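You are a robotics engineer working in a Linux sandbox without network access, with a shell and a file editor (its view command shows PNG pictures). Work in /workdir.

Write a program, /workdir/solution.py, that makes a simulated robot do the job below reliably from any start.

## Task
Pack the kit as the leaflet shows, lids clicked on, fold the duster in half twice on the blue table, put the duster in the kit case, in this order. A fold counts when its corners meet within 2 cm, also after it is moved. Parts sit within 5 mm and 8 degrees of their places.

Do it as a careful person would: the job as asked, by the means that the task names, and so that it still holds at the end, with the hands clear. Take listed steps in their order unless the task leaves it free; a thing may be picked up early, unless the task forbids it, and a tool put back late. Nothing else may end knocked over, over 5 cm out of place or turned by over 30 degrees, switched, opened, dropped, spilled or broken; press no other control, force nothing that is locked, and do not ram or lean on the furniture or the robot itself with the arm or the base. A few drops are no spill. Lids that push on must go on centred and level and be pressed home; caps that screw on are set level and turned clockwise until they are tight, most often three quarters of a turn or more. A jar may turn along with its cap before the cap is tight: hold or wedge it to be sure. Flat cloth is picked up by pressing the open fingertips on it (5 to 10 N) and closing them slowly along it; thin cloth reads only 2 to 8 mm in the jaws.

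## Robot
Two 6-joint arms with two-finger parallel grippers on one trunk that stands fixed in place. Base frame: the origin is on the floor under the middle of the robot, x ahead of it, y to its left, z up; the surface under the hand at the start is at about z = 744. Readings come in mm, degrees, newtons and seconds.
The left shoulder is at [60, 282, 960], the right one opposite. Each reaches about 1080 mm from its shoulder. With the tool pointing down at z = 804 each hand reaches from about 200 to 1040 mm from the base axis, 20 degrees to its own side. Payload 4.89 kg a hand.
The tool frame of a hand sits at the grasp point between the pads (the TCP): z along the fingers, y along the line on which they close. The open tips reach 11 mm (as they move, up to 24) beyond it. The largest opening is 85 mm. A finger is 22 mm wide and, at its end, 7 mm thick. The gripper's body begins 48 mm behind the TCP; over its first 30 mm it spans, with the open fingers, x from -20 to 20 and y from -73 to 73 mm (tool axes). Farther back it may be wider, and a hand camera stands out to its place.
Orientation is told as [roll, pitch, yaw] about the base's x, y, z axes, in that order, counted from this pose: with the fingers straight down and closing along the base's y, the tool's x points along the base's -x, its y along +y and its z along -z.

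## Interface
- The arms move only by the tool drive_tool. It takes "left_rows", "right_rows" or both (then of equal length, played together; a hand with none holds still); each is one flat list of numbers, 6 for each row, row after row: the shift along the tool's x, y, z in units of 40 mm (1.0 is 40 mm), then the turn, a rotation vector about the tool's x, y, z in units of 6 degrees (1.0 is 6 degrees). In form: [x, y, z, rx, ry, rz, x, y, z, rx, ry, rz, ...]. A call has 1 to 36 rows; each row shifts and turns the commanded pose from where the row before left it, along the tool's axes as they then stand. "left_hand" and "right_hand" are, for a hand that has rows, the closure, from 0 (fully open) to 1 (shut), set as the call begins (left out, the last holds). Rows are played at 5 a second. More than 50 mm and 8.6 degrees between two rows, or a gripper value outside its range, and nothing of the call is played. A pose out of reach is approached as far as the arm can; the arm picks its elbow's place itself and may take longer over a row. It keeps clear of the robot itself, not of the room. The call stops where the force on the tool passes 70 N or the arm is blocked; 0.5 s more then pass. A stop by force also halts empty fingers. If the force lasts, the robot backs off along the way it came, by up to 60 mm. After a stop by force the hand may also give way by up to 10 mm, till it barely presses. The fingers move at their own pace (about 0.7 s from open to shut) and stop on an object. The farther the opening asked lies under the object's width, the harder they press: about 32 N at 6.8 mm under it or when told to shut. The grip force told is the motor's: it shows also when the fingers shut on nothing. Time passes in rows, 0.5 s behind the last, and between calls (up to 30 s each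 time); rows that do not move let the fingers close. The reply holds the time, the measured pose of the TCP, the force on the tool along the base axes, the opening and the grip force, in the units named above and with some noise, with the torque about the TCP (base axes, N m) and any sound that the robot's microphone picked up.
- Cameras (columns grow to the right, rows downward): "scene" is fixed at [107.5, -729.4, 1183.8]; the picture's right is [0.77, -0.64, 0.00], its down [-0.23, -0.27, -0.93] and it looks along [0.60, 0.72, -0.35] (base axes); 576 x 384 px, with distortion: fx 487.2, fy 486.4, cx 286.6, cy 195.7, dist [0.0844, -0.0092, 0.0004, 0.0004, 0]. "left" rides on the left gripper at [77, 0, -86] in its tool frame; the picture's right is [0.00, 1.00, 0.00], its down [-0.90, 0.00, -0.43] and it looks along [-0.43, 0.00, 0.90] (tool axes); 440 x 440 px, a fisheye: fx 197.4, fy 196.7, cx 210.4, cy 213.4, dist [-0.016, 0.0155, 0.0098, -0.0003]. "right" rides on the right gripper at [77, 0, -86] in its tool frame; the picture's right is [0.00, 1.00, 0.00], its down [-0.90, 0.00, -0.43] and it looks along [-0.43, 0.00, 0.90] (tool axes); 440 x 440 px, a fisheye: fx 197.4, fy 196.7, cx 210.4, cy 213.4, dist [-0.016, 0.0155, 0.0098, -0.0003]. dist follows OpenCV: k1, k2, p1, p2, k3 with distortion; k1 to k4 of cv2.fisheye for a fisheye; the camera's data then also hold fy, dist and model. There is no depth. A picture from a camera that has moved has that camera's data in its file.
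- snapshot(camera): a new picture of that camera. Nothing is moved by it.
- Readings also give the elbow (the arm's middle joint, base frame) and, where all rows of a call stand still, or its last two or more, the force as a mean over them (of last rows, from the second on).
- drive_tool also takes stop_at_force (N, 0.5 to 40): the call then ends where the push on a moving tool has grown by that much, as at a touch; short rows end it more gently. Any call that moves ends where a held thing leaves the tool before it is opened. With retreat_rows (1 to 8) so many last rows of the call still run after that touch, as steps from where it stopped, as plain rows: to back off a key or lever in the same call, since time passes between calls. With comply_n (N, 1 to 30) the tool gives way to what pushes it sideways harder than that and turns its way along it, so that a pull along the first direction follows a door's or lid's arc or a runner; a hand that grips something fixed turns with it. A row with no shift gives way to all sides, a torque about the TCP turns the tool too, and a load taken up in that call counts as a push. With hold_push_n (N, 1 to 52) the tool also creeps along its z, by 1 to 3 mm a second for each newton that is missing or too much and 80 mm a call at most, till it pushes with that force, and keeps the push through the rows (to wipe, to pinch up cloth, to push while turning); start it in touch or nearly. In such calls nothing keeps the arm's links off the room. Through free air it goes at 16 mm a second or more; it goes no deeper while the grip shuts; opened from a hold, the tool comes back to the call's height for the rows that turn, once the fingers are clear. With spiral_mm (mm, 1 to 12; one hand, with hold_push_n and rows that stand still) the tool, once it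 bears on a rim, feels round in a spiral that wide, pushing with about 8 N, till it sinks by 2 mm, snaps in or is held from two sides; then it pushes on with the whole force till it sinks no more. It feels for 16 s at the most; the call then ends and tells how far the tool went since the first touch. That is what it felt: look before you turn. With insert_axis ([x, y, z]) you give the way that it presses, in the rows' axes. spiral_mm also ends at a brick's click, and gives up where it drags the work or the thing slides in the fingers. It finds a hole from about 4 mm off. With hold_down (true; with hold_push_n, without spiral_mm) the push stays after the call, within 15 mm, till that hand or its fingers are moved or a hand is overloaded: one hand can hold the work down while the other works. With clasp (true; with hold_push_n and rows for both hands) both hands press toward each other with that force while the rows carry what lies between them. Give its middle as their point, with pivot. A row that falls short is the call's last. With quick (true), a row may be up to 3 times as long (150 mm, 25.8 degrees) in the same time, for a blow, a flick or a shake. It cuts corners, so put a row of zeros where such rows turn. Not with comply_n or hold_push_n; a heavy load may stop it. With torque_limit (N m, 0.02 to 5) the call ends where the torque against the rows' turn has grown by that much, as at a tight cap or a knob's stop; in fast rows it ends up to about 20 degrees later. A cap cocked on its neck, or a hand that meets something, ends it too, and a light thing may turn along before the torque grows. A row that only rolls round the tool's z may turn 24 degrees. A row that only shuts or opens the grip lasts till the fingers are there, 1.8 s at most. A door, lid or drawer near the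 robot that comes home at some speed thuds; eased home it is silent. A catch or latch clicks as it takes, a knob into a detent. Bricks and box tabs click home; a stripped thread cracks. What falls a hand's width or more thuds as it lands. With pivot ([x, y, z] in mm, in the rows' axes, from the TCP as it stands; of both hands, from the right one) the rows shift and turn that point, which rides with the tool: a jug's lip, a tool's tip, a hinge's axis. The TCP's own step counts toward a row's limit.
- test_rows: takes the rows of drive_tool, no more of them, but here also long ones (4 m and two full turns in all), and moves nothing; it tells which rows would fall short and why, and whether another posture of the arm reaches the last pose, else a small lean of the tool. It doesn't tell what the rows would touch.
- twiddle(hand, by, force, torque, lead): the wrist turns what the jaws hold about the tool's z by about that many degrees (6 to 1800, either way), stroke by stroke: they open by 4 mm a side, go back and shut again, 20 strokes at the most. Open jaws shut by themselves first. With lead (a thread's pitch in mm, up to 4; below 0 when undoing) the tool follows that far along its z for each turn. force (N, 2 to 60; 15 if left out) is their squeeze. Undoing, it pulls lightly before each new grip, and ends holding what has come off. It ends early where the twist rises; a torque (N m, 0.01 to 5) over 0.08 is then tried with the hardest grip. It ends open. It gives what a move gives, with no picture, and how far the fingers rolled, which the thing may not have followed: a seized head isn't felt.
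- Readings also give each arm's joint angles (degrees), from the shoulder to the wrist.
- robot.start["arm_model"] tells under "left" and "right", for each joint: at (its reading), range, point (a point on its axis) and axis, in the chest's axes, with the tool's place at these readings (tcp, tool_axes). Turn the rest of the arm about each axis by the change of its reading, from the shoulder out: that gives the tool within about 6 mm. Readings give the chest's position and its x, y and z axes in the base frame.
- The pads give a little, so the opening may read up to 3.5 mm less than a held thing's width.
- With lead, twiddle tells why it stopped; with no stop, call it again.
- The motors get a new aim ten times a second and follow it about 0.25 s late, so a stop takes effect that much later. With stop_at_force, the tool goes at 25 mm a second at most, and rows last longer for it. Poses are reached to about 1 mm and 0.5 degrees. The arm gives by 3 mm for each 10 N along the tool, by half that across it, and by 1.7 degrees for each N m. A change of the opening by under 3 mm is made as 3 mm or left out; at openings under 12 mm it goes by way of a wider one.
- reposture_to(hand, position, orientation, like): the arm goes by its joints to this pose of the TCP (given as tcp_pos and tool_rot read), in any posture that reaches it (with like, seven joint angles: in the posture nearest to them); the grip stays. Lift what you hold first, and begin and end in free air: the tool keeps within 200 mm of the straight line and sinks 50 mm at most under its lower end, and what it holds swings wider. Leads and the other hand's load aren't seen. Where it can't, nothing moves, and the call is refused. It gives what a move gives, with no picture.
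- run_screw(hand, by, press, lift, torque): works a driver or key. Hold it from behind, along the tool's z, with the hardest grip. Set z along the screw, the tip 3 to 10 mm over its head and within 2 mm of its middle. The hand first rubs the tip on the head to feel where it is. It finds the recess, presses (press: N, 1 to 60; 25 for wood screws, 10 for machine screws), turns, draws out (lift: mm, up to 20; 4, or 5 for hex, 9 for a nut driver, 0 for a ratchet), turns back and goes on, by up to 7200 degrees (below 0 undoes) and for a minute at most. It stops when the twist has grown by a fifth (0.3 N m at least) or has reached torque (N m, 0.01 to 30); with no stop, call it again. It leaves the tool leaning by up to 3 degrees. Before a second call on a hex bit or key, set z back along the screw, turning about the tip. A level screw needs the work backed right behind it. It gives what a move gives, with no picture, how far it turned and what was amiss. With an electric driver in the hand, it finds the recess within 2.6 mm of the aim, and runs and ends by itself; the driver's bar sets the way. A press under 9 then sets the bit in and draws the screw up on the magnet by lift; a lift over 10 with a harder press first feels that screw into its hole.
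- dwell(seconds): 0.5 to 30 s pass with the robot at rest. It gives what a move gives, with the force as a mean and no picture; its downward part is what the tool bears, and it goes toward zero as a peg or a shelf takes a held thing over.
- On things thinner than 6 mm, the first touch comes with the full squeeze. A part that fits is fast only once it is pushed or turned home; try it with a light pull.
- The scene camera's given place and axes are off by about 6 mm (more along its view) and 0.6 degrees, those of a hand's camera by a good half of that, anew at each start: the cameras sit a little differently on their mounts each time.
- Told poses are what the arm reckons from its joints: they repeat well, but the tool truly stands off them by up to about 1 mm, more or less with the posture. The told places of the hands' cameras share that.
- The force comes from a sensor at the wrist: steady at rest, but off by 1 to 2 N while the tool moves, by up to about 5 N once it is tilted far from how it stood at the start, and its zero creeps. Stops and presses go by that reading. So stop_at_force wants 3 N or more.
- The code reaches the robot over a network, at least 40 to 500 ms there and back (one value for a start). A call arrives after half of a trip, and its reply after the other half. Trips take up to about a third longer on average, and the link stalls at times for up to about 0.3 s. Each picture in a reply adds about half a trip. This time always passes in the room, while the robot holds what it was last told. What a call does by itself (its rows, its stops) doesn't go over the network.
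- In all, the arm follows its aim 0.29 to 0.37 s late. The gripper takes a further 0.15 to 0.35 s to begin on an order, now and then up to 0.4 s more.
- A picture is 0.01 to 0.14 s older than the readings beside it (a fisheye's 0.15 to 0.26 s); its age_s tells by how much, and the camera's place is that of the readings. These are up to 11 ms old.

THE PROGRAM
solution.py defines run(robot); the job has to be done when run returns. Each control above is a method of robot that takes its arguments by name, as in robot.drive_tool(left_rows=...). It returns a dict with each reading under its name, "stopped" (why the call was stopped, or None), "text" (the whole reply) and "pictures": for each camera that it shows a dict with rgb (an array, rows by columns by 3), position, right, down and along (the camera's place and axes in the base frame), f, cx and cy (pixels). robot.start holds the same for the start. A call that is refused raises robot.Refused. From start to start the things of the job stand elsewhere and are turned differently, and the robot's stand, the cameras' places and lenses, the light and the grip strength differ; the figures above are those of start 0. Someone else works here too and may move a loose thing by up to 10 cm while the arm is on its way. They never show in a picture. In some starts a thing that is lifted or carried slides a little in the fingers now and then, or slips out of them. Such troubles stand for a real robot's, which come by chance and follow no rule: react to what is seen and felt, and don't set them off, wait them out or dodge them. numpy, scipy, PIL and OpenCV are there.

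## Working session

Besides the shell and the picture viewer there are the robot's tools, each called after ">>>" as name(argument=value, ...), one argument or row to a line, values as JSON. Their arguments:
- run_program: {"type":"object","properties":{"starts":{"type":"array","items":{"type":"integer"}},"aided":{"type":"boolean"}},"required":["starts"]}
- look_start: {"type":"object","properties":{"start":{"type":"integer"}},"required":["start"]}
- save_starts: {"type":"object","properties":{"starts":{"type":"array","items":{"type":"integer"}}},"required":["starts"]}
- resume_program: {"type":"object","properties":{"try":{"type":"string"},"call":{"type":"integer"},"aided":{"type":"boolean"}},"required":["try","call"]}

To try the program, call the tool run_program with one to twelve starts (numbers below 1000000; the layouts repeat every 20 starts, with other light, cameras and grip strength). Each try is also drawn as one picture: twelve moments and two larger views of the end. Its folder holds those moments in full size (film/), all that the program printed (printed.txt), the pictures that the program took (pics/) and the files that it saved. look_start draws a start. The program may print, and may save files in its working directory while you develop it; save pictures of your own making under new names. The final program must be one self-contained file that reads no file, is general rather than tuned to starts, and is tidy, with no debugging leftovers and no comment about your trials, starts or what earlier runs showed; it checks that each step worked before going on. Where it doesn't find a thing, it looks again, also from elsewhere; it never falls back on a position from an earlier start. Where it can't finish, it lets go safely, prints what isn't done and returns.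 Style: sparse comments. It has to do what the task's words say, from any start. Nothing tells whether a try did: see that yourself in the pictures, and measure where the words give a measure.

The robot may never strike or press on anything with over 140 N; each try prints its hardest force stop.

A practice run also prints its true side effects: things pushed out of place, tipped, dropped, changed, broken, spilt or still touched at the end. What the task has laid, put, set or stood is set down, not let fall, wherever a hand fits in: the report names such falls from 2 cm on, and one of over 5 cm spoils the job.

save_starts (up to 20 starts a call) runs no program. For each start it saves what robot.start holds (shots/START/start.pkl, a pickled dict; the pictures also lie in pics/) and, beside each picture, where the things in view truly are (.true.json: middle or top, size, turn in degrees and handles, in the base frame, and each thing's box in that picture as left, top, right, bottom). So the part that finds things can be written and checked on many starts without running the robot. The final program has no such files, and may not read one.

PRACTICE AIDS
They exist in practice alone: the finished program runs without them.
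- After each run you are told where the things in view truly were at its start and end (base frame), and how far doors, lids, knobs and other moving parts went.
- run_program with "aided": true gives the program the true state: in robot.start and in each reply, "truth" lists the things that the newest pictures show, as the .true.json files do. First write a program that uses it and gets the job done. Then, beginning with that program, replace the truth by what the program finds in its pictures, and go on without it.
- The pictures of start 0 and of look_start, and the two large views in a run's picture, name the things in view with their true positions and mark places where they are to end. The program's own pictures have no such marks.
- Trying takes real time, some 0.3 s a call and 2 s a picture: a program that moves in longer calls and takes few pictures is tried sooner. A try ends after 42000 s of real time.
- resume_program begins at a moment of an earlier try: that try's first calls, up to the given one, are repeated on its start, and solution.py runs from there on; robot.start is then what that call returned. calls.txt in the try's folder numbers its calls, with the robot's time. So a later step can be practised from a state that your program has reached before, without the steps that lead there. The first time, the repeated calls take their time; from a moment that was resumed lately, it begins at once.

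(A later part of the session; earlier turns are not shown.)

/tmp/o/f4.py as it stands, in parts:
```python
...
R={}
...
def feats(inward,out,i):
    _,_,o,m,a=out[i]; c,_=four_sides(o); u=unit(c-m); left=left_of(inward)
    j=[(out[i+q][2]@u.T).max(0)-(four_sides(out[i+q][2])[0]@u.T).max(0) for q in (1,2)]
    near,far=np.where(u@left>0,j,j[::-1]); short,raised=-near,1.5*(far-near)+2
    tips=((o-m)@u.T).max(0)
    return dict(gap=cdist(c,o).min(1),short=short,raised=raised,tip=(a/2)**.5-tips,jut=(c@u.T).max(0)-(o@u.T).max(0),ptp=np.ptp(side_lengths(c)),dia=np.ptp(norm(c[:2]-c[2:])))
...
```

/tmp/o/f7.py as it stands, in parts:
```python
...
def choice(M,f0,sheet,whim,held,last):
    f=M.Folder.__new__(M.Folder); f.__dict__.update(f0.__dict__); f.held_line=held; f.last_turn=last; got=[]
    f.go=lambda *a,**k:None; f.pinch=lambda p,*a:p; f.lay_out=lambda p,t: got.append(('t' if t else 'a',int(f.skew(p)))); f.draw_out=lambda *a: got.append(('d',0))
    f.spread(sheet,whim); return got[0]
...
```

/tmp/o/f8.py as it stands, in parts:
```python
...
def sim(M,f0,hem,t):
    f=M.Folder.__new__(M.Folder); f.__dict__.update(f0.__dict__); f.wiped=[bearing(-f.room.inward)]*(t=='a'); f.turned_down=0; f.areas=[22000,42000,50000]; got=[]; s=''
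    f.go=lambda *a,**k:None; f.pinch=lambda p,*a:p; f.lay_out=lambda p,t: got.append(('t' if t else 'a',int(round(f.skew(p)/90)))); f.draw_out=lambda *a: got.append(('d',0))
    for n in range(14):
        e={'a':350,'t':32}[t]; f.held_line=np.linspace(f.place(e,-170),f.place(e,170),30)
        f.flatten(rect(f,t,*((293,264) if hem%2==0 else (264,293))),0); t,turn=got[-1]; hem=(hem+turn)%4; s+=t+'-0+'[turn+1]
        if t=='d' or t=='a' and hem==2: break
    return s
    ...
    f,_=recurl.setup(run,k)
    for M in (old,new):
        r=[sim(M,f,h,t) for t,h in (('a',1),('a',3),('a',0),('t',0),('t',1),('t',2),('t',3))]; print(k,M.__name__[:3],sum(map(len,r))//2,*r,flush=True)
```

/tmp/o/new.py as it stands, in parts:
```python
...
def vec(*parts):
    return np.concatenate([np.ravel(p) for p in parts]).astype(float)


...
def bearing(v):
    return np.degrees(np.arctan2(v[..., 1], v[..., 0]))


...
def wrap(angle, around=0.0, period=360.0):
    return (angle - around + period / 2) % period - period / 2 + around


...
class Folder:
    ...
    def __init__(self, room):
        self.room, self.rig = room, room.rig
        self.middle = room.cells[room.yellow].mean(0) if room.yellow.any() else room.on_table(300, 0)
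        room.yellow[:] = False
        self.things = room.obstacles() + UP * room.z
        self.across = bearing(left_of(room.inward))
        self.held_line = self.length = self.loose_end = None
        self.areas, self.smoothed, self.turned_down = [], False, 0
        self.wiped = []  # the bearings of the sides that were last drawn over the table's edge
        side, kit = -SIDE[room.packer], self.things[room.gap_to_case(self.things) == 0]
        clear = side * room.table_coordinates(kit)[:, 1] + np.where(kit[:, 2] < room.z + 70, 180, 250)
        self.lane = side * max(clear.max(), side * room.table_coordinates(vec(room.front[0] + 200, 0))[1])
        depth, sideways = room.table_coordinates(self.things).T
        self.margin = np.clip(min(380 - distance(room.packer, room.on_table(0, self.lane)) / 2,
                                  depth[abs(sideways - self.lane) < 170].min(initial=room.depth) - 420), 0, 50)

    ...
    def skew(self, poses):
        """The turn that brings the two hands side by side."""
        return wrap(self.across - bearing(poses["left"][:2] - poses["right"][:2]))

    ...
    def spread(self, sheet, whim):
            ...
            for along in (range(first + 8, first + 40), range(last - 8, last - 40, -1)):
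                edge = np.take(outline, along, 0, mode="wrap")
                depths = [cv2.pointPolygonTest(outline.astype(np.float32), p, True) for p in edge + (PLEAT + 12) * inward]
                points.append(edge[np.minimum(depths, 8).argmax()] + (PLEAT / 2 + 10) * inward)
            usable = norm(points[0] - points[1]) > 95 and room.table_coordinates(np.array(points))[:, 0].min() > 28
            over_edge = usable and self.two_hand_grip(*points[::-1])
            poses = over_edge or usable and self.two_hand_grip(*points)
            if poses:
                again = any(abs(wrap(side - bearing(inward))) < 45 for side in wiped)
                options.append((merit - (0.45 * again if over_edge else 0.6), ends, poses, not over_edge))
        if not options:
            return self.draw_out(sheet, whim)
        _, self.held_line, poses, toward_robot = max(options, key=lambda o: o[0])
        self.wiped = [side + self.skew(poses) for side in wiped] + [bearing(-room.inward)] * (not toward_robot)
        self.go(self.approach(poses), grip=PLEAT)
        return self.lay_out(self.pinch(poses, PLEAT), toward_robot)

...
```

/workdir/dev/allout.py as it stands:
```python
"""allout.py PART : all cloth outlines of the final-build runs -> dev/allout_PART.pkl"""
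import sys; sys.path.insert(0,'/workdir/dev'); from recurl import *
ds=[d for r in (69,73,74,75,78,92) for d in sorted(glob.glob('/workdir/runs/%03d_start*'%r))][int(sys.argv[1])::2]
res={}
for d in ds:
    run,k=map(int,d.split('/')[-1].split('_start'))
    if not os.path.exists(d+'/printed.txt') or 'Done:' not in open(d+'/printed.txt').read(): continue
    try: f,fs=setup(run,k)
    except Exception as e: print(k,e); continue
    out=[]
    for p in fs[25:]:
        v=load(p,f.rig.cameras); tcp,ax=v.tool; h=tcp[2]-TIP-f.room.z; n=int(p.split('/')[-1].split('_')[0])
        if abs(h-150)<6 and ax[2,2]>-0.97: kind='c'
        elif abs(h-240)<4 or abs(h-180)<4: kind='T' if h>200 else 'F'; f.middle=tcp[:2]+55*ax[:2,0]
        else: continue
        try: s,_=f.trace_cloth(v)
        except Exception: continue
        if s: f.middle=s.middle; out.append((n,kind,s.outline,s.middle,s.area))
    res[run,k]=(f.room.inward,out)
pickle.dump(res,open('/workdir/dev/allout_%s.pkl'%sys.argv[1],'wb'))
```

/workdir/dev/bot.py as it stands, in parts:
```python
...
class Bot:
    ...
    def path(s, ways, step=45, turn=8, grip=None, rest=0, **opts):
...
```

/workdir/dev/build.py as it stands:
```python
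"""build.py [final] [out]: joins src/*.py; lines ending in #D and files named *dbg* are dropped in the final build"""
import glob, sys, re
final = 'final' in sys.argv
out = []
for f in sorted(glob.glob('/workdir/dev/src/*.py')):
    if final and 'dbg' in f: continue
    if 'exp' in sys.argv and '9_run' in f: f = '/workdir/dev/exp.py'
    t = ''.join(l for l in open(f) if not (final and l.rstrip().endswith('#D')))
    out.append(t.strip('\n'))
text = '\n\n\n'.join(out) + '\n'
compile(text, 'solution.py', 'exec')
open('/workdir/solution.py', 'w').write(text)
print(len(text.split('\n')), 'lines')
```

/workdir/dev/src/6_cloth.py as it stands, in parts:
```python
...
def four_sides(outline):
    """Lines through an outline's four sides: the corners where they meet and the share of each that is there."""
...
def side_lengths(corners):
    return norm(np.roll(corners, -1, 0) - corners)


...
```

```bash
cd /workdir && python3 - <<'E'
import sys; sys.path.insert(0,'dev'); from ed import *
sub('6',
('''                again = any(abs(wrap(side - bearing(inward))) < 45 for side in wiped)
                options.append((merit - (0.45 * again if over_edge else 0.6), ends, poses, not over_edge))
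''','''                again = any(abs(wrap(side + self.skew(poses))) < 45 for side in wiped)
                options.append((merit - 0.45 * again - 0.6 * (not over_edge), ends, poses, not over_edge))
'''),
('''[bearing(-room.inward)] * (not toward_robot)''','''[0] * (not toward_robot)'''),
('''# the bearings of the sides that were last drawn over the table's edge''','''# how far the sides that were drawn over the table's edge have turned from it since'''))
E
python3 dev/build.py final && python3 dev/lint.py && cp solution.py /tmp/o/new.py && sed -i 's/for M in (old,new)/for M in (new,)/; s/f.wiped=\[bearing(-f.room.inward)\]/f.wiped=[0]/' /tmp/o/f8.py && python3 /tmp/o/f8.py; sed -i 's/f.last_turn=last/f.wiped=[]/' /tmp/o/f7.py; python3 /tmp/o/f7.py 305 306 307 308 310 311 312 316 317 321 264 265 267 279 254 259
```

```text
1767 lines
unused run
unused global run
attrs never read set()
long lines []
289 new 20 t-a0t-a- t+a0t+a0t+a0 t+a+ a0t+a0t+a0 a+ a0 a-
318 new 14 a+ a+a+a+ a+a+ a0a+a+ a+ a0 a+a+a+
263 new 14 a-a-a- a- a-a- a0a+a+ a+ a0 a+a-a-
309 new 22 t+a0 t-a0 t+a0t+a0 a0t+a+ a0t-a0t-a- a0 a+t+a0t+a0
260 new 14 a+ a+a+a+ a+a+ a0a+a+ a+ a0 a+a+a+
261 new 10 a+ a- a+a+ a0a-a- a+ a0 a-
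305 new 16 a-t-a- a- a+a+ a0a-a- a-a+a+ a0 a+a+a+
254 -18:a6 -36:t-1 t75:a10 a86:a88 -86:a0 a87:a-89 -87:a90 t32:a23 a35:t0 t73:a-91 a85:a-88 -85:a-88 a86:a89 -87:a89 t36:t-18 a34:t-11 t39:a-4 -28:t-17 t49:a27 a85:a93 a86:a90 -87:a90 a86:a-89 -87:a-89 t45:a47 a64:a83 t86:a-88 -86:a90
259 -22:t81 -40:a57 a66:a92 a86:a-91 -86:a-91 t34:a94 a53:a-91 a55:t88>t0 t60:a-94 a60:t92>t2 t64:a88 a85:a91 -86:a-88 t39:a25 a41:t-3 t85:a-87 -85:a-87
264 -21:a45 -39:a27 a31:a104 a45:t82 -35:a-24 a47:t-33 t81:t88 t84:a90 t33:t-18 t41:a27 a53:t-35 t83:a4 a85:a92 -86:a91
265 -28:d0 -48:a66 a72:a-106 a86:t-88>a-89 -86:a90 t38:a102 a53:a86 a63:a-87 a58:t-94 t67:a-86 a86:a-90 -86:a-89 t27:a-3 a24:t-20 t30:a29 -31:a-10 a38:t65 t47:a-60 -52:a-52 a80:a89 a81:a-88 a86:a-88 -85:a-88
267 -21:t-13 -40:a0 a38:a63 a43:t-44 -36:a-7 a44:t38 t82:a-6 a86:a-91
279 -22:t81 -34:a-9 a42:t72>t-8 t41:a-75 -32:a-18 a66:t-59 t82:a4 a86:a89 -86:a89
305 -28:d0 -46:a49 a67:a90 a86:a-90
306 -21:t-29 -41:a-14 a72:a73 a68:a93 a86:a91
307 -21:t-12 -33:a-8 a34:t-95 t46:a-84 -40:a-16 a85:a87
308 -21:a26 -58:a56 a87:a89
310 -22:a40 -38:a33 a44:t3 t63:a86 a86:t-88>t1 -87:t91>a1
311 -26:d0 -39:a61 a58:t85 t75:a4 a86:t-90
312 -20:d0 -39:a58 a51:a83 a70:t0 t85:t91>a90
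316 -25:t-13 -40:a-3 a57:a91 a84:a88
317 -21:a59 -42:a61 a57:t-18 t69:a89 a87:a89 -87:a89
321 -23:a43 -48:a56 a85:a88 -86:a89
30.646016597747803
305 ['4.1/7.6', '6.1/7.7']; 306 ['5.7/7.0', '6.4/6.0']; 307 ['9.5/8.8', '9.4/8.8']; 308 ['17.1/13.7', '16.7/16.0']; 309 ['11.2/6.2', '12.0/5.6']; 310 ['10.5/11.2', '9.5/10.7']; 311 ['5.8/7.5', '6.2/7.3']; 312 ['8.4/9.5', '8.9/9.0']; 316 ['13.9/11.2', '13.9/11.6']; 317 ['5.4/5.6', '5.4/6.0']; 318 ['16.0/12.9', '16.7/13.8']; 321 ['5.4/4.8', '5.5/5.1']; 
```

```bash
cd /workdir && cp solution.py dev/final_093.py
```

```text
(no output)
```

>>> run_program(
  starts=[313,314,315,319,320,322,323,324,325,326,329,338],
)

```text
start 313: the program ran to its end; ended at 1727 s after 722 calls; force stops 0; side effects: none; picture: runs/093_start313/film.png
truly, at the start (base frame, mm): kit case middle [697.0, -186.0, 757.0], turned -15.0 degrees; cleaner bottle middle [605.0, 537.0, 790.0], turned -17.0 degrees; suede brush middle [515.0, 393.0, 761.0], turned -120.0 degrees; brown cream jar middle [582.0, 606.0, 764.0], turned -148.0 degrees; black cream jar middle [580.0, 238.0, 764.0], turned -26.0 degrees; bottle cap middle [510.0, 133.0, 756.0], turned -77.0 degrees; brown jar lid middle [670.0, 192.0, 751.0], turned -172.0 degrees; black jar lid middle [493.0, 64.0, 751.0], turned -125.0 degrees; duster middle [752.0, 364.0, 769.0], its own corners [[683.0, 423.0, 751.0], [744.0, 366.0, 746.0], [701.0, 311.0, 762.0], [799.0, 465.0, 746.0]], 24% lying open; blue table top [763.0, 85.0, 745.0], turned -87.0 degrees; kit case top [686.0, -228.0, 749.0], turned -15.0 degrees; kit leaflet middle [999.0, -103.0, 889.0], turned -90.0 degrees
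truly, at the end (base frame, mm): kit case middle [697.0, -187.0, 757.0], turned -16.0 degrees; cleaner bottle middle [629.0, -69.0, 799.0], turned -61.0 degrees; suede brush middle [814.0, -123.0, 770.0], turned -15.0 degrees; brown cream jar middle [687.0, -86.0, 774.0], turned -121.0 degrees; black cream jar middle [753.0, -106.0, 774.0], turned -67.0 degrees; bottle cap middle [629.0, -69.0, 838.0], turned -132.0 degrees; brown jar lid middle [687.0, -86.0, 791.0], turned 136.0 degrees; black jar lid middle [753.0, -106.0, 791.0], turned 173.0 degrees; duster middle [687.0, -231.0, 753.0], its own corners [[603.0, -279.0, 762.0], [603.0, -280.0, 752.0], [600.0, -277.0, 753.0], [597.0, -277.0, 758.0]], 27% lying open; blue table top [763.0, 85.0, 745.0], turned -87.0 degrees; kit case top [685.0, -229.0, 749.0], turned -16.0 degrees
Done: the kit is packed and the folded duster lies in the case.

start 314: the program ran to its end; ended at 5416 s after 2150 calls; force stops 0; side effects: none; picture: runs/093_start314/film.png
truly, at the start (base frame, mm): kit case middle [701.0, -441.0, 748.0], turned 106.0 degrees; cleaner bottle middle [572.0, 152.0, 782.0], turned 91.0 degrees; suede brush middle [468.0, 249.0, 752.0], turned -121.0 degrees; brown cream jar middle [578.0, -37.0, 756.0], turned -69.0 degrees; black cream jar middle [667.0, -61.0, 756.0], turned -167.0 degrees; bottle cap middle [607.0, 343.0, 747.0], turned -115.0 degrees; brown jar lid middle [587.0, -176.0, 742.0], turned 144.0 degrees; black jar lid middle [474.0, 27.0, 742.0], turned 68.0 degrees; duster middle [766.0, 168.0, 757.0], its own corners [[677.0, 182.0, 751.0], [719.0, 156.0, 737.0], [766.0, 93.0, 749.0], [795.0, 255.0, 737.0]], 22% lying open; blue table top [768.0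, -133.0, 736.0], turned -89.0 degrees; kit case top [744.0, -428.0, 740.0], turned 106.0 degrees; kit leaflet middle [992.0, -295.0, 863.0], turned -90.0 degrees
truly, at the end (base frame, mm): kit case middle [703.0, -442.0, 748.0], turned 106.0 degrees; cleaner bottle middle [639.0, -569.0, 792.0], turned -21.0 degrees; suede brush middle [579.0, -374.0, 762.0], turned -74.0 degrees; brown cream jar middle [621.0, -507.0, 765.0], turned -147.0 degrees; black cream jar middle [602.0, -439.0, 765.0], turned 99.0 degrees; bottle cap middle [639.0, -569.0, 832.0], turned 142.0 degrees; brown jar lid middle [621.0, -507.0, 783.0], turned 49.0 degrees; black jar lid middle [602.0, -439.0, 783.0], turned -40.0 degrees; duster middle [745.0, -431.0, 744.0], its own corners [[659.0, -382.0, 744.0], [663.0, -379.0, 744.0], [660.0, -386.0, 752.0], [659.0, -385.0, 743.0]], 26% lying open; blue table top [768.0, -133.0, 736.0], turned -89.0 degrees; kit case top [747.0, -430.0, 740.0], turned 106.0 degrees
Done: the kit is packed and the folded duster lies in the case.

start 315: the program ran to its end; ended at 1120 s after 444 calls; force stops 0; side effects: none; picture: runs/093_start315/film.png
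truly, at the start (base frame, mm): kit case middle [539.0, -520.0, 758.0], turned -109.0 degrees; cleaner bottle middle [655.0, 263.0, 796.0], turned 35.0 degrees; suede brush middle [486.0, 274.0, 763.0], turned 175.0 degrees; brown cream jar middle [429.0, -8.0, 767.0], turned 111.0 degrees; black cream jar middle [546.0, -156.0, 767.0], turned -8.0 degrees; bottle cap middle [478.0, 110.0, 758.0], turned 86.0 degrees; brown jar lid middle [525.0, -235.0, 752.0], turned -155.0 degrees; black jar lid middle [577.0, -65.0, 752.0], turned 174.0 degrees; duster middle [767.0, 90.0, 767.0], its own corners [[706.0, 166.0, 752.0], [763.0, 99.0, 746.0], [714.0, 52.0, 778.0], [832.0, 184.0, 746.0]], 27% lying open; blue table top [721.0, -182.0, 745.0], turned -96.0 degrees; kit case top [492.0, -504.0, 750.0], turned -109.0 degrees; kit leaflet middle [941.0, -451.0, 869.0], turned -98.0 degrees
truly, at the end (base frame, mm): kit case middle [539.0, -520.0, 758.0], turned -109.0 degrees; cleaner bottle middle [677.0, -450.0, 807.0], turned 96.0 degrees; suede brush middle [604.0, -658.0, 774.0], turned 71.0 degrees; brown cream jar middle [655.0, -514.0, 778.0], turned -32.0 degrees; black cream jar middle [629.0, -588.0, 778.0], turned -161.0 degrees; bottle cap middle [677.0, -450.0, 850.0], turned 117.0 degrees; brown jar lid middle [655.0, -514.0, 797.0], turned 90.0 degrees; black jar lid middle [629.0, -588.0, 797.0], turned 42.0 degrees; duster middle [498.0, -502.0, 753.0], its own corners [[586.0, -464.0, 753.0], [584.0, -459.0, 757.0], [582.0, -457.0, 751.0], [589.0, -464.0, 751.0]], 27% lying open; blue table top [721.0, -182.0, 745.0], turned -96.0 degrees; kit case top [492.0, -504.0, 750.0], turned -109.0 degrees
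Done: the kit is packed and the folded duster lies in the case.

start 319: the program ran to its end; ended at 1062 s after 451 calls; force stops 0; side effects: none; picture: runs/093_start319/film.png
truly, at the start (base frame, mm): kit case middle [756.0, -327.0, 743.0], turned 78.0 degrees; cleaner bottle middle [516.0, 277.0, 777.0], turned -144.0 degrees; suede brush middle [764.0, -107.0, 748.0], turned 48.0 degrees; brown cream jar middle [528.0, -94.0, 751.0], turned 71.0 degrees; black cream jar middle [617.0, 314.0, 751.0], turned 75.0 degrees; bottle cap middle [590.0, 83.0, 743.0], turned 4.0 degrees; brown jar lid middle [616.0, 182.0, 738.0], turned -65.0 degrees; black jar lid middle [649.0, -77.0, 738.0], turned -163.0 degrees; duster middle [799.0, 224.0, 753.0], its own corners [[707.0, 264.0, 737.0], [763.0, 203.0, 736.0], [773.0, 169.0, 752.0], [883.0, 326.0, 733.0]], 26% lying open; blue table top [820.0, -118.0, 732.0], turned -88.0 degrees; kit case top [799.0, -336.0, 736.0], turned 78.0 degrees
truly, at the end (base frame, mm): kit case middle [758.0, -327.0, 743.0], turned 77.0 degrees; cleaner bottle middle [644.0, -403.0, 787.0], turned -113.0 degrees; suede brush middle [686.0, -211.0, 757.0], turned 78.0 degrees; brown cream jar middle [657.0, -343.0, 761.0], turned 128.0 degrees; black cream jar middle [673.0, -275.0, 761.0], turned 156.0 degrees; bottle cap middle [644.0, -403.0, 826.0], turned 50.0 degrees; brown jar lid middle [657.0, -343.0, 778.0], turned -24.0 degrees; black jar lid middle [673.0, -275.0, 778.0], turned -114.0 degrees; duster middle [798.0, -341.0, 740.0], its own corners [[740.0, -265.0, 737.0], [748.0, -255.0, 742.0], [750.0, -254.0, 745.0], [754.0, -259.0, 749.0]], 27% lying open; blue table top [820.0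, -118.0, 732.0], turned -88.0 degrees; kit case top [801.0, -336.0, 736.0], turned 77.0 degrees
Done: the kit is packed and the folded duster lies in the case.

start 320: the program ran to its end; ended at 854 s after 363 calls; force stops 0; side effects: none; picture: runs/093_start320/film.png
truly, at the start (base frame, mm): kit case middle [675.0, -247.0, 755.0], turned -24.0 degrees; cleaner bottle middle [567.0, 92.0, 788.0], turned -39.0 degrees; suede brush middle [522.0, 365.0, 760.0], turned -90.0 degrees; brown cream jar middle [545.0, 182.0, 763.0], turned 136.0 degrees; black cream jar middle [627.0, -16.0, 763.0], turned -140.0 degrees; bottle cap middle [759.0, 98.0, 755.0], turned -77.0 degrees; brown jar lid middle [510.0, 271.0, 750.0], turned 9.0 degrees; black jar lid middle [748.0, 9.0, 750.0], turned -51.0 degrees; duster middle [761.0, 336.0, 765.0], its own corners [[684.0, 399.0, 749.0], [745.0, 335.0, 745.0], [716.0, 283.0, 745.0], [852.0, 423.0, 745.0]], 28% lying open; blue table top [781.0, -1.0, 744.0], turned -87.0 degrees; kit case top [657.0, -285.0, 748.0], turned -24.0 degrees; kit leaflet middle [1003.0, -206.0, 880.0], turned -91.0 degrees
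truly, at the end (base frame, mm): kit case middle [675.0, -243.0, 755.0], turned -24.0 degrees; cleaner bottle middle [626.0, -119.0, 797.0], turned -99.0 degrees; suede brush middle [798.0, -200.0, 769.0], turned -24.0 degrees; brown cream jar middle [682.0, -144.0, 772.0], turned 177.0 degrees; black cream jar middle [742.0, -172.0, 772.0], turned 136.0 degrees; bottle cap middle [626.0, -119.0, 835.0], turned -135.0 degrees; brown jar lid middle [682.0, -144.0, 789.0], turned -67.0 degrees; black jar lid middle [742.0, -172.0, 789.0], turned -116.0 degrees; duster middle [655.0, -279.0, 751.0], its own corners [[750.0, -245.0, 751.0], [747.0, -247.0, 753.0], [743.0, -242.0, 760.0], [744.0, -244.0, 749.0]], 27% lying open; blue table top [781.0, -1.0, 744.0], turned -87.0 degrees; kit case top [657.0, -282.0, 748.0], turned -24.0 degrees
Done: the kit is packed and the folded duster lies in the case.

start 322: the program ran to its end; ended at 762 s after 332 calls; force stops 0; side effects: none; picture: runs/093_start322/film.png
truly, at the start (base frame, mm): kit case middle [712.0, -408.0, 745.0], turned 97.0 degrees; cleaner bottle middle [577.0, 204.0, 778.0], turned 85.0 degrees; suede brush middle [664.0, 18.0, 749.0], turned -102.0 degrees; brown cream jar middle [645.0, -102.0, 752.0], turned 31.0 degrees; black cream jar middle [737.0, -158.0, 752.0], turned -174.0 degrees; bottle cap middle [537.0, 11.0, 744.0], turned 10.0 degrees; brown jar lid middle [645.0, -200.0, 739.0], turned 91.0 degrees; black jar lid middle [503.0, -232.0, 739.0], turned 75.0 degrees; duster middle [845.0, 79.0, 753.0], its own corners [[785.0, 152.0, 737.0], [833.0, 68.0, 734.0], [784.0, 50.0, 745.0], [906.0, 167.0, 734.0]], 23% lying open; blue table top [825.0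, -175.0, 733.0], turned -94.0 degrees; kit case top [756.0, -402.0, 737.0], turned 97.0 degrees
truly, at the end (base frame, mm): kit case middle [713.0, -409.0, 745.0], turned 97.0 degrees; cleaner bottle middle [632.0, -521.0, 788.0], turned -39.0 degrees; suede brush middle [604.0, -324.0, 759.0], turned -83.0 degrees; brown cream jar middle [622.0, -457.0, 762.0], turned -54.0 degrees; black cream jar middle [615.0, -390.0, 762.0], turned 112.0 degrees; bottle cap middle [632.0, -521.0, 828.0], turned -104.0 degrees; brown jar lid middle [622.0, -457.0, 780.0], turned 62.0 degrees; black jar lid middle [615.0, -390.0, 780.0], turned -5.0 degrees; duster middle [761.0, -406.0, 740.0], its own corners [[837.0, -465.0, 741.0], [835.0, -465.0, 743.0], [837.0, -458.0, 745.0], [841.0, -467.0, 738.0]], 27% lying open; blue table top [825.0, -175.0, 733.0], turned -94.0 degrees; kit case top [757.0, -403.0, 737.0], turned 97.0 degrees
Done: the kit is packed and the folded duster lies in the case.

start 323: the program ran to its end; ended at 3173 s after 1249 calls; force stops 0; side effects: none; picture: runs/093_start323/film.png
truly, at the start (base frame, mm): kit case middle [630.0, -339.0, 753.0], turned 95.0 degrees; cleaner bottle middle [429.0, 44.0, 789.0], turned -155.0 degrees; suede brush middle [381.0, 329.0, 758.0], turned 108.0 degrees; brown cream jar middle [456.0, -87.0, 761.0], turned -97.0 degrees; black cream jar middle [603.0, 330.0, 761.0], turned 163.0 degrees; bottle cap middle [402.0, 228.0, 753.0], turned 24.0 degrees; brown jar lid middle [618.0, 1.0, 747.0], turned 149.0 degrees; black jar lid middle [674.0, -97.0, 747.0], turned 130.0 degrees; duster middle [660.0, 234.0, 761.0], its own corners [[582.0, 294.0, 747.0], [650.0, 224.0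, 742.0], [615.0, 183.0, 764.0], [696.0, 334.0, 742.0]], 26% lying open; blue table top [680.0, -60.0, 741.0], turned -86.0 degrees; kit case top [677.0, -336.0, 745.0], turned 95.0 degrees; kit leaflet middle [927.0, -169.0, 868.0], turned -86.0 degrees
truly, at the end (base frame, mm): kit case middle [631.0, -339.0, 753.0], turned 95.0 degrees; cleaner bottle middle [539.0, -454.0, 799.0], turned 82.0 degrees; suede brush middle [523.0, -245.0, 768.0], turned 95.0 degrees; brown cream jar middle [535.0, -387.0, 771.0], turned 153.0 degrees; black cream jar middle [529.0, -314.0, 771.0], turned 141.0 degrees; bottle cap middle [539.0, -454.0, 840.0], turned -112.0 degrees; brown jar lid middle [535.0, -387.0, 790.0], turned 38.0 degrees; black jar lid middle [529.0, -314.0, 790.0], turned 59.0 degrees; duster middle [676.0, -337.0, 750.0], its own corners [[600.0, -279.0, 746.0], [606.0, -273.0, 751.0], [602.0, -271.0, 753.0], [605.0, -271.0, 755.0]], 26% lying open; blue table top [680.0, -60.0, 741.0], turned -86.0 degrees; kit case top [677.0, -336.0, 745.0], turned 95.0 degrees
Done: the kit is packed and the folded duster lies in the case.

start 324: the program ran to its end; ended at 1022 s after 419 calls; force stops 0; side effects: none; picture: runs/093_start324/film.png
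truly, at the start (base frame, mm): kit case middle [803.0, -214.0, 752.0], turned -158.0 degrees; cleaner bottle middle [645.0, 476.0, 788.0], turned 167.0 degrees; suede brush middle [594.0, 182.0, 757.0], turned -117.0 degrees; brown cream jar middle [841.0, 65.0, 760.0], turned -145.0 degrees; black cream jar middle [601.0, 4.0, 760.0], turned -58.0 degrees; bottle cap middle [648.0, 271.0, 752.0], turned 152.0 degrees; brown jar lid middle [715.0, 41.0, 746.0], turned -133.0 degrees; black jar lid middle [720.0, 459.0, 746.0], turned -165.0 degrees; duster middle [897.0, 207.0, 759.0], its own corners [[814.0, 250.0, 747.0], [884.0, 214.0, 741.0], [859.0, 152.0, 761.0], [931.0, 322.0, 741.0]], 26% lying open; blue table top [917.0, -38.0, 740.0], turned -84.0 degrees; kit case top [785.0, -171.0, 744.0], turned -158.0 degrees
truly, at the end (base frame, mm): kit case middle [805.0, -213.0, 752.0], turned -158.0 degrees; cleaner bottle middle [941.0, -268.0, 798.0], turned 148.0 degrees; suede brush middle [748.0, -345.0, 767.0], turned -158.0 degrees; brown cream jar middle [881.0, -291.0, 770.0], turned -120.0 degrees; black cream jar middle [812.0, -319.0, 770.0], turned -48.0 degrees; bottle cap middle [941.0, -268.0, 840.0], turned 145.0 degrees; brown jar lid middle [881.0, -291.0, 789.0], turned -129.0 degrees; black jar lid middle [812.0, -319.0, 789.0], turned 100.0 degrees; duster middle [787.0, -171.0, 747.0], its own corners [[699.0, -130.0, 747.0], [700.0, -133.0, 752.0], [695.0, -140.0, 745.0], [698.0, -131.0, 745.0]], 27% lying open; blue table top [917.0, -38.0, 740.0], turned -84.0 degrees; kit case top [787.0, -170.0, 744.0], turned -158.0 degrees
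Done: the kit is packed and the folded duster lies in the case.

start 325: the program ran to its end; ended at 1020 s after 404 calls; force stops 0; side effects: none; picture: runs/093_start325/film.png
truly, at the start (base frame, mm): kit case middle [730.0, -323.0, 745.0], turned 95.0 degrees; cleaner bottle middle [535.0, 423.0, 780.0], turned 145.0 degrees; suede brush middle [744.0, 88.0, 750.0], turned 158.0 degrees; brown cream jar middle [726.0, -58.0, 753.0], turned 168.0 degrees; black cream jar middle [679.0, 221.0, 753.0], turned -53.0 degrees; bottle cap middle [618.0, 407.0, 745.0], turned 0.0 degrees; brown jar lid middle [670.0, 303.0, 739.0], turned 174.0 degrees; black jar lid middle [575.0, 9.0, 739.0], turned 84.0 degrees; duster middle [862.0, 288.0, 752.0], its own corners [[774.0, 338.0, 740.0], [855.0, 296.0, 734.0], [915.0, 146.0, 734.0], [893.0, 404.0, 734.0]], 33% lying open; blue table top [850.0, 19.0, 733.0], turned -84.0 degrees; kit case top [775.0, -319.0, 737.0], turned 95.0 degrees
truly, at the end (base frame, mm): kit case middle [730.0, -323.0, 745.0], turned 95.0 degrees; cleaner bottle middle [643.0, -432.0, 789.0], turned 47.0 degrees; suede brush middle [623.0, -233.0, 759.0], turned 95.0 degrees; brown cream jar middle [637.0, -369.0, 763.0], turned 65.0 degrees; black cream jar middle [631.0, -300.0, 763.0], turned -116.0 degrees; bottle cap middle [643.0, -432.0, 829.0], turned -150.0 degrees; brown jar lid middle [637.0, -369.0, 781.0], turned 64.0 degrees; black jar lid middle [631.0, -300.0, 781.0], turned -28.0 degrees; duster middle [779.0, -317.0, 741.0], its own corners [[851.0, -387.0, 742.0], [851.0, -381.0, 746.0], [855.0, -379.0, 738.0], [849.0, -386.0, 740.0]], 27% lying open; blue table top [850.0, 19.0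, 733.0], turned -84.0 degrees; kit case top [775.0, -319.0, 737.0], turned 95.0 degrees
Done: the kit is packed and the folded duster lies in the case.

start 326: the program ran to its end; ended at 943 s after 388 calls; force stops 0; side effects: none; picture: runs/093_start326/film.png
truly, at the start (base frame, mm): kit case middle [736.0, -411.0, 753.0], turned -15.0 degrees; cleaner bottle middle [554.0, 195.0, 788.0], turned 93.0 degrees; suede brush middle [692.0, 367.0, 757.0], turned -170.0 degrees; brown cream jar middle [692.0, -157.0, 761.0], turned -114.0 degrees; black cream jar middle [554.0, -20.0, 761.0], turned -108.0 degrees; bottle cap middle [480.0, 231.0, 752.0], turned 124.0 degrees; brown jar lid middle [587.0, 303.0, 747.0], turned 95.0 degrees; black jar lid middle [646.0, 43.0, 747.0], turned 107.0 degrees; duster middle [791.0, 165.0, 761.0], its own corners [[713.0, 216.0, 742.0], [781.0, 158.0, 741.0], [747.0, 128.0, 757.0], [832.0, 274.0, 741.0]], 25% lying open; blue table top [805.0, -46.0, 741.0], turned -85.0 degrees; kit case top [724.0, -456.0, 745.0], turned -15.0 degrees
truly, at the end (base frame, mm): kit case middle [735.0, -409.0, 753.0], turned -16.0 degrees; cleaner bottle middle [662.0, -285.0, 798.0], turned 35.0 degrees; suede brush middle [859.0, -345.0, 767.0], turned -16.0 degrees; brown cream jar middle [726.0, -302.0, 771.0], turned -118.0 degrees; black cream jar middle [795.0, -322.0, 771.0], turned -111.0 degrees; bottle cap middle [662.0, -285.0, 838.0], turned 68.0 degrees; brown jar lid middle [726.0, -302.0, 789.0], turned -8.0 degrees; black jar lid middle [795.0, -322.0, 789.0], turned 64.0 degrees; duster middle [723.0, -453.0, 748.0], its own corners [[777.0, -536.0, 745.0], [773.0, -540.0, 748.0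], [767.0, -537.0, 751.0], [771.0, -530.0, 752.0]], 27% lying open; blue table top [805.0, -46.0, 741.0], turned -85.0 degrees; kit case top [722.0, -453.0, 745.0], turned -16.0 degrees
Done: the kit is packed and the folded duster lies in the case.

start 329: the program ran to its end; ended at 1081 s after 436 calls; force stops 0; side effects: none; picture: runs/093_start329/film.png
truly, at the start (base frame, mm): kit case middle [749.0, -574.0, 743.0], turned -57.0 degrees; cleaner bottle middle [697.0, 325.0, 776.0], turned -17.0 degrees; suede brush middle [757.0, 147.0, 747.0], turned 136.0 degrees; brown cream jar middle [688.0, -169.0, 751.0], turned 131.0 degrees; black cream jar middle [862.0, -329.0, 751.0], turned 67.0 degrees; bottle cap middle [702.0, 37.0, 743.0], turned -23.0 degrees; brown jar lid middle [644.0, 127.0, 737.0], turned -42.0 degrees; black jar lid middle [703.0, -54.0, 737.0], turned 151.0 degrees; duster middle [926.0, 137.0, 751.0], its own corners [[864.0, 214.0, 736.0], [911.0, 132.0, 732.0], [905.0, 8.0, 732.0], [1027.0, 215.0, 732.0]], 30% lying open; blue table top [880.0, -178.0, 732.0], turned -96.0 degrees; kit case top [712.0, -599.0, 735.0], turned -57.0 degrees
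truly, at the end (base frame, mm): kit case middle [751.0, -575.0, 743.0], turned -57.0 degrees; cleaner bottle middle [777.0, -440.0, 786.0], turned -79.0 degrees; suede brush middle [881.0, -605.0, 757.0], turned 123.0 degrees; brown cream jar middle [811.0, -492.0, 760.0], turned 57.0 degrees; black cream jar middle [847.0, -551.0, 760.0], turned 31.0 degrees; bottle cap middle [777.0, -440.0, 825.0], turned -107.0 degrees; brown jar lid middle [811.0, -492.0, 778.0], turned -132.0 degrees; black jar lid middle [847.0, -551.0, 778.0], turned 55.0 degrees; duster middle [721.0, -602.0, 739.0], its own corners [[815.0, -623.0, 738.0], [814.0, -621.0, 745.0], [817.0, -616.0, 736.0], [817.0, -625.0, 736.0]], 27% lying open; blue table top [880.0, -178.0, 732.0], turned -96.0 degrees; kit case top [714.0, -599.0, 735.0], turned -57.0 degrees
Done: the kit is packed and the folded duster lies in the case.

start 338: the program ran to its end; ended at 888 s after 397 calls; force stops 0; side effects: none; picture: runs/093_start338/film.png
truly, at the start (base frame, mm): kit case middle [776.0, -159.0, 747.0], turned 126.0 degrees; cleaner bottle middle [650.0, 249.0, 782.0], turned 166.0 degrees; suede brush middle [879.0, 456.0, 751.0], turned -130.0 degrees; brown cream jar middle [613.0, 383.0, 755.0], turned -104.0 degrees; black cream jar middle [768.0, 122.0, 755.0], turned 20.0 degrees; bottle cap middle [527.0, 336.0, 746.0], turned -172.0 degrees; brown jar lid middle [683.0, 562.0, 741.0], turned -135.0 degrees; black jar lid middle [609.0, 140.0, 741.0], turned -33.0 degrees; duster middle [903.0, 324.0, 755.0], its own corners [[828.0, 403.0, 755.0], [890.0, 330.0, 736.0], [850.0, 279.0, 766.0], [973.0, 420.0, 737.0]], 28% lying open; blue table top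 [880.0, 35.0, 735.0], turned -87.0 degrees; kit case top [813.0, -132.0, 739.0], turned 126.0 degrees
truly, at the end (base frame, mm): kit case middle [776.0, -159.0, 747.0], turned 126.0 degrees; cleaner bottle middle [758.0, -300.0, 792.0], turned 93.0 degrees; suede brush middle [638.0, -136.0, 761.0], turned -53.0 degrees; brown cream jar middle [719.0, -247.0, 765.0], turned 168.0 degrees; black cream jar middle [678.0, -189.0, 765.0], turned -45.0 degrees; bottle cap middle [758.0, -300.0, 832.0], turned 84.0 degrees; brown jar lid middle [719.0, -247.0, 783.0], turned 122.0 degrees; black jar lid middle [678.0, -189.0, 783.0], turned -122.0 degrees; duster middle [814.0, -123.0, 742.0], its own corners [[829.0, -25.0, 743.0], [831.0, -27.0, 745.0], [826.0, -30.0, 749.0], [828.0, -25.0, 740.0]], 27% lying open; blue table top [880.0, 35.0, 735.0], turned -87.0 degrees; kit case top [813.0, -132.0, 739.0], turned 126.0 degrees
Done: the kit is packed and the folded duster lies in the case.
```

```bash
cd /workdir && cmp solution.py dev/final_093.py && python3 - <<'E'
import numpy as np
from scipy.spatial.distance import pdist
C={313:[[603,-279,762],[603,-280,752],[600,-277,753],[597,-277,758]],
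314:[[659,-382,744],[663,-379,744],[660,-386,752],[659,-385,743]],
315:[[586,-464,753],[584,-459,757],[582,-457,751],[589,-464,751]],
319:[[740,-265,737],[748,-255,742],[750,-254,745],[754,-259,749]],
320:[[750,-245,751],[747,-247,753],[743,-242,760],[744,-244,749]],
322:[[837,-465,741],[835,-465,743],[837,-458,745],[841,-467,738]],
323:[[600,-279,746],[606,-273,751],[602,-271,753],[605,-271,755]],
324:[[699,-130,747],[700,-133,752],[695,-140,745],[698,-131,745]],
325:[[851,-387,742],[851,-381,746],[855,-379,738],[849,-386,740]],
326:[[777,-536,745],[773,-540,748],[767,-537,751],[771,-530,752]],
329:[[815,-623,738],[814,-621,745],[817,-616,736],[817,-625,736]],
338:[[829,-25,743],[831,-27,745],[826,-30,749],[828,-25,740]]}
# case middle, turn; bottle, brush, brown, black; cap-bottle, lid-jar heights; brush turn
P={313:((697,-187),-16,(629,-69),(814,-123),(687,-86),(753,-106),-15),
314:((703,-442),106,(639,-569),(579,-374),(621,-507),(602,-439),-74),
315:((539,-520),-109,(677,-450),(604,-658),(655,-514),(629,-588),71),
319:((758,-327),77,(644,-403),(686,-211),(657,-343),(673,-275),78),
320:((675,-243),-24,(626,-119),(798,-200),(682,-144),(742,-172),-24),
322:((713,-409),97,(632,-521),(604,-324),(622,-457),(615,-390),-83),
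323:((631,-339),95,(539,-454),(523,-245),(535,-387),(529,-314),95),
324:((805,-213),-158,(941,-268),(748,-345),(881,-291),(812,-319),-158),
325:((730,-323),95,(643,-432),(623,-233),(637,-369),(631,-300),95),
326:((735,-409),-16,(662,-285),(859,-345),(726,-302),(795,-322),-16),
329:((751,-575),-57,(777,-440),(881,-605),(811,-492),(847,-551),123),
338:((776,-159),126,(758,-300),(638,-136),(719,-247),(678,-189),-53)}
for k in C:
    m,t,*p,b=P[k]; z=(np.array(p)-m)@(1,1j)*np.exp(-1j*np.radians(t)); s=abs(z[0]-z[1])/200
    print(k,'corners %.1f'%pdist(C[k]).max(),' '.join('(%.0f,%.0f)'%(v.real,v.imag) for v in z/s),'brush turn',(b-t+90)%180-90)
E
sed -i 's/for r in (69,73,74,75,78,92)/for r in map(int,sys.argv[2:])/; s/allout_%s.pkl.%sys.argv\[1\]/allout_%s_%s.pkl'"'"'%(sys.argv[2],sys.argv[1])/' dev/allout.py; export OMP_NUM_THREADS=1 OPENBLAS_NUM_THREADS=1; (python3 dev/allout.py 0 93 & python3 dev/allout.py 1 93; wait); ls dev/allout*
```

```text
313 corners 10.0 (-102,98) (98,97) (-39,98) (33,97) brush turn 1
314 corners 11.0 (-102,95) (98,98) (-39,95) (30,94) brush turn 0
315 corners 9.9 (-101,98) (99,97) (-39,98) (32,97) brush turn 0
319 corners 19.4 (-101,96) (99,98) (-39,96) (32,96) brush turn 1
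320 corners 11.8 (-100,98) (100,94) (-36,98) (34,97) brush turn 0
322 corners 12.1 (-102,95) (98,98) (-37,97) (31,95) brush turn 0
323 corners 13.0 (-102,97) (98,95) (-38,95) (32,95) brush turn 0
324 corners 11.1 (-102,98) (98,97) (-40,97) (32,97) brush turn 0
325 corners 9.8 (-101,96) (99,99) (-38,97) (32,97) brush turn 0
326 corners 11.7 (-101,96) (99,93) (-37,97) (33,97) brush turn 0
329 corners 10.7 (-102,98) (98,95) (-38,98) (33,96) brush turn 0
338 corners 10.5 (-102,96) (98,97) (-37,96) (33,95) brush turn 1
dev/allout.py
dev/allout_0.pkl
dev/allout_1.pkl
dev/allout_93_0.pkl
dev/allout_93_1.pkl
```

View /workdir/runs/093_start314/film.png

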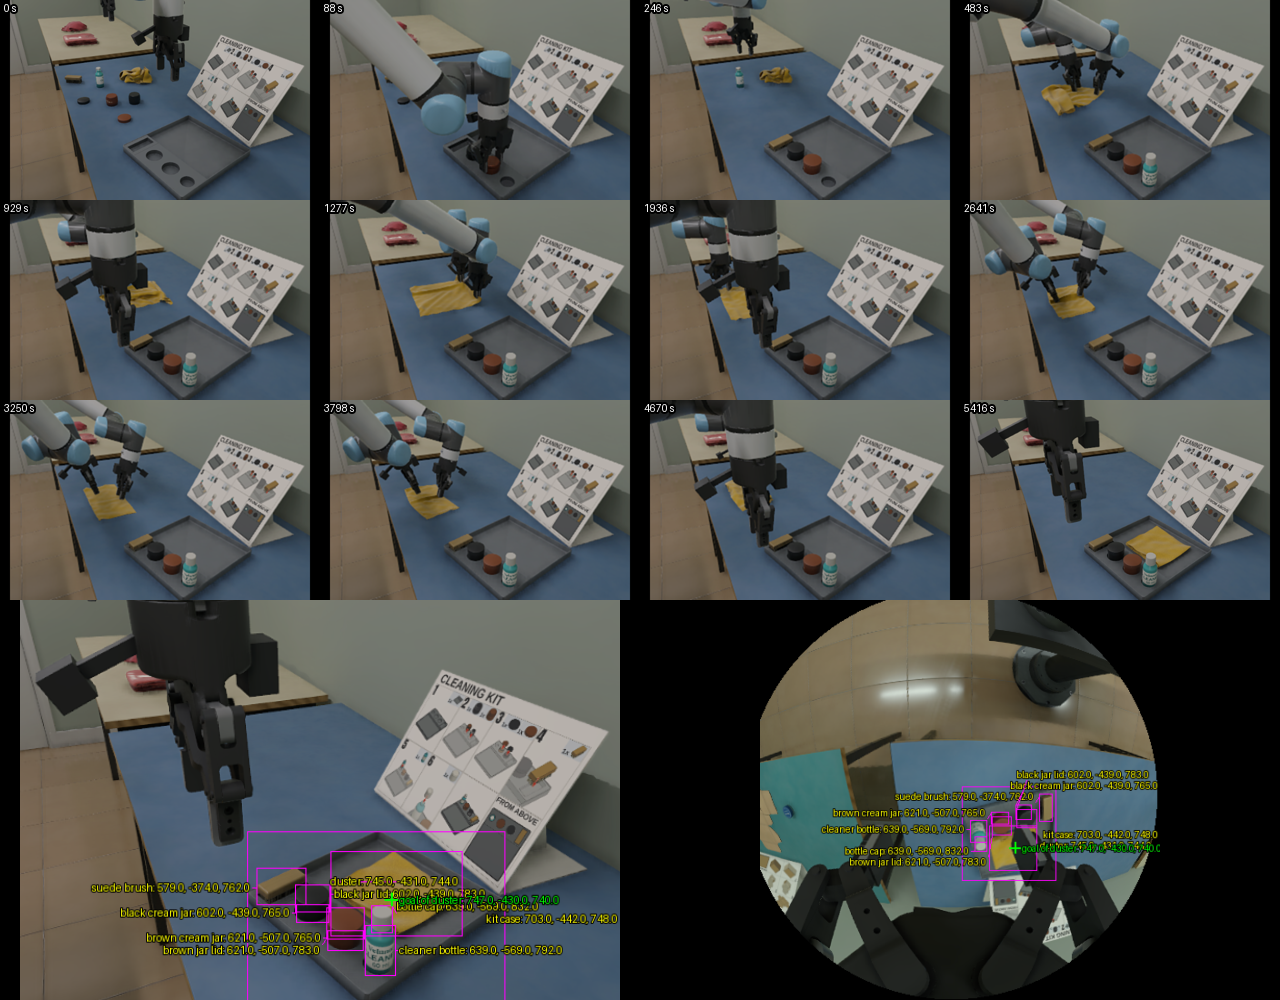

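```bash
cd /workdir && ls -l --time-style=full-iso runs/093_start*/film.png | awk '{print $7,$9}' | sort | tail -2; sed -i 's/^for n in (0,1): R.update.*/import os\nfor n in (0,1): R.update(pickle.load(open("\/workdir\/dev\/allout_%s%d.pkl"%(os.environ.get("RUN",""),n),"rb")))/' /tmp/o/f4.py && cat > /tmp/o/f9.py <<'E'
import sys; sys.path.insert(0,'/tmp/o'); from f4 import *
for (run,k),(inward,out) in sorted(R.items()):
    s=''; L=None; steps=0
    for i,(n,kind,o,m,a) in enumerate(out):
        if kind=='c': continue
        steps+=1
        if i+2<len(out) and out[i+1][1]==out[i+2][1]=='c':
            F=feats(inward,out,i); cu=np.maximum(F['short'],F['raised']); L=side_lengths(four_sides(o)[0]).mean()
            s+=' [t%.0f s%.0f oc%.0f]'%(F['tip'].max(),F['short'].max(),np.minimum(cu[:2],cu[2:]).max())
        elif kind=='F' and L:
            folds=1 if a>30000 else 2; w=L*vec(1,1,3-folds,3-folds)/2; c,sh=four_sides(o)
            s+=' F%d(%.0f/%.0f)'%(folds,(np.sort(cv2.minAreaRect(o.astype(np.float32))[1])-w[1:3]).sum(),np.ptp(np.sort(side_lengths(c))-w)+3.5)
        else: s+=' %d'%(a/1000)
    print(k,'steps',steps,s)
E
RUN=93_ python3 /tmp/o/f9.py
```

```text
00:00:00.000000000 runs/093_start329/film.png
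00:00:00.000000000 runs/093_start338/film.png
313 steps 23  20 33 57 55 61 58 [t4 s4 oc3] F1(14/10) F1(6/10) F1(5/26) 37 33 67 82 82 [t8 s7 oc3] [t8 s8 oc3] [t7 s5 oc3] F1(8/8) F2(10/9) F2(13/8) F2(8/9) F2(8/8)
314 steps 78  18 30 46 52 25 31 29 26 32 46 22 26 34 34 58 80 [t12 s11 oc11] [t12 s11 oc6] 84 [t5 s7 oc5] [t7 s5 oc5] F1(15/13) F2(16/13) 30 37 46 36 39 41 34 27 35 31 61 [t5 s5 oc3] [t6 s5 oc3] F1(13/9) F1(10/10) F1(8/10) F1(10/11) 29 64 82 [t6 s4 oc5] F1(14/9) F1(10/9) F2(17/13) 55 61 [t8 s9 oc4] [t7 s7 oc5] F1(11/10) F1(7/9) F1(4/7) F1(2/12) 32 33 41 32 46 74 84 [t6 s6 oc4] F1(16/12) F2(19/16) 35 44 44 35 45 [t5 s5 oc6] [t5 s5 oc5] F1(16/14) F1(7/11) F2(15/11) F2(18/12) F2(12/11) F2(12/11)
315 steps 14  23 36 56 55 68 67 67 81 [t5 s4 oc3] F1(10/9) F2(13/11) F2(15/10) F2(9/10) F2(9/11)
319 steps 14  22 33 39 38 45 80 84 [t4 s6 oc3] [t5 s5 oc2] F1(8/8) F2(10/12) F2(17/12) F2(12/11) F2(13/11)
320 steps 10  23 37 76 [t9 s9 oc3] [t5 s5 oc4] F1(9/9) F2(11/8) F2(16/8) F2(9/8) F2(9/9)
322 steps 10  20 38 47 69 [t4 s4 oc2] F1(8/7) F2(10/8) F2(16/14) F2(4/8) F2(4/7)
323 steps 50  22 40 38 60 [t19 s24 oc6] [t18 s24 oc5] [t19 s24 oc4] [t13 s20 oc4] 86 [t13 s18 oc3] [t9 s14 oc3] [t10 s15 oc4] [t9 s14 oc4] [t10 s13 oc4] [t7 s12 oc4] [t8 s13 oc4] [t8 s15 oc3] [t10 s12 oc4] [t7 s12 oc4] F1(11/11) F2(12/10) F2(13/12) F2(15/19) 55 70 [t6 s8 oc4] [t4 s7 oc4] F1(11/10) F2(14/11) F2(16/11) F2(22/13) F2(18/14) 46 63 [t7 s6 oc5] F1(16/12) F2(22/18) 26 33 32 55 52 [t8 s8 oc3] [t5 s5 oc3] F1(11/10) F1(9/11) F2(9/8) F2(12/8) F2(10/8) F2(9/7)
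324 steps 11  22 41 50 80 85 [t6 s5 oc4] F1(12/10) F2(14/11) F2(13/9) F2(16/11) F2(15/10)
325 steps 10  27 41 43 64 [t5 s7 oc2] F1(13/9) F2(14/11) F2(18/12) F2(9/7) F2(8/7)
326 steps 10  20 46 41 85 [t6 s5 oc2] F1(10/8) F2(13/9) F2(19/10) F2(11/8) F2(11/7)
329 steps 13  25 40 52 77 80 73 [t6 s6 oc6] [t6 s6 oc6] F1(12/9) F2(13/8) F2(12/7) F2(8/8) F2(8/8)
338 steps 11  24 48 67 60 [t5 s4 oc4] F1(10/8) F2(10/8) F2(13/10) F2(9/5) F2(7/9) F2(7/9)
```

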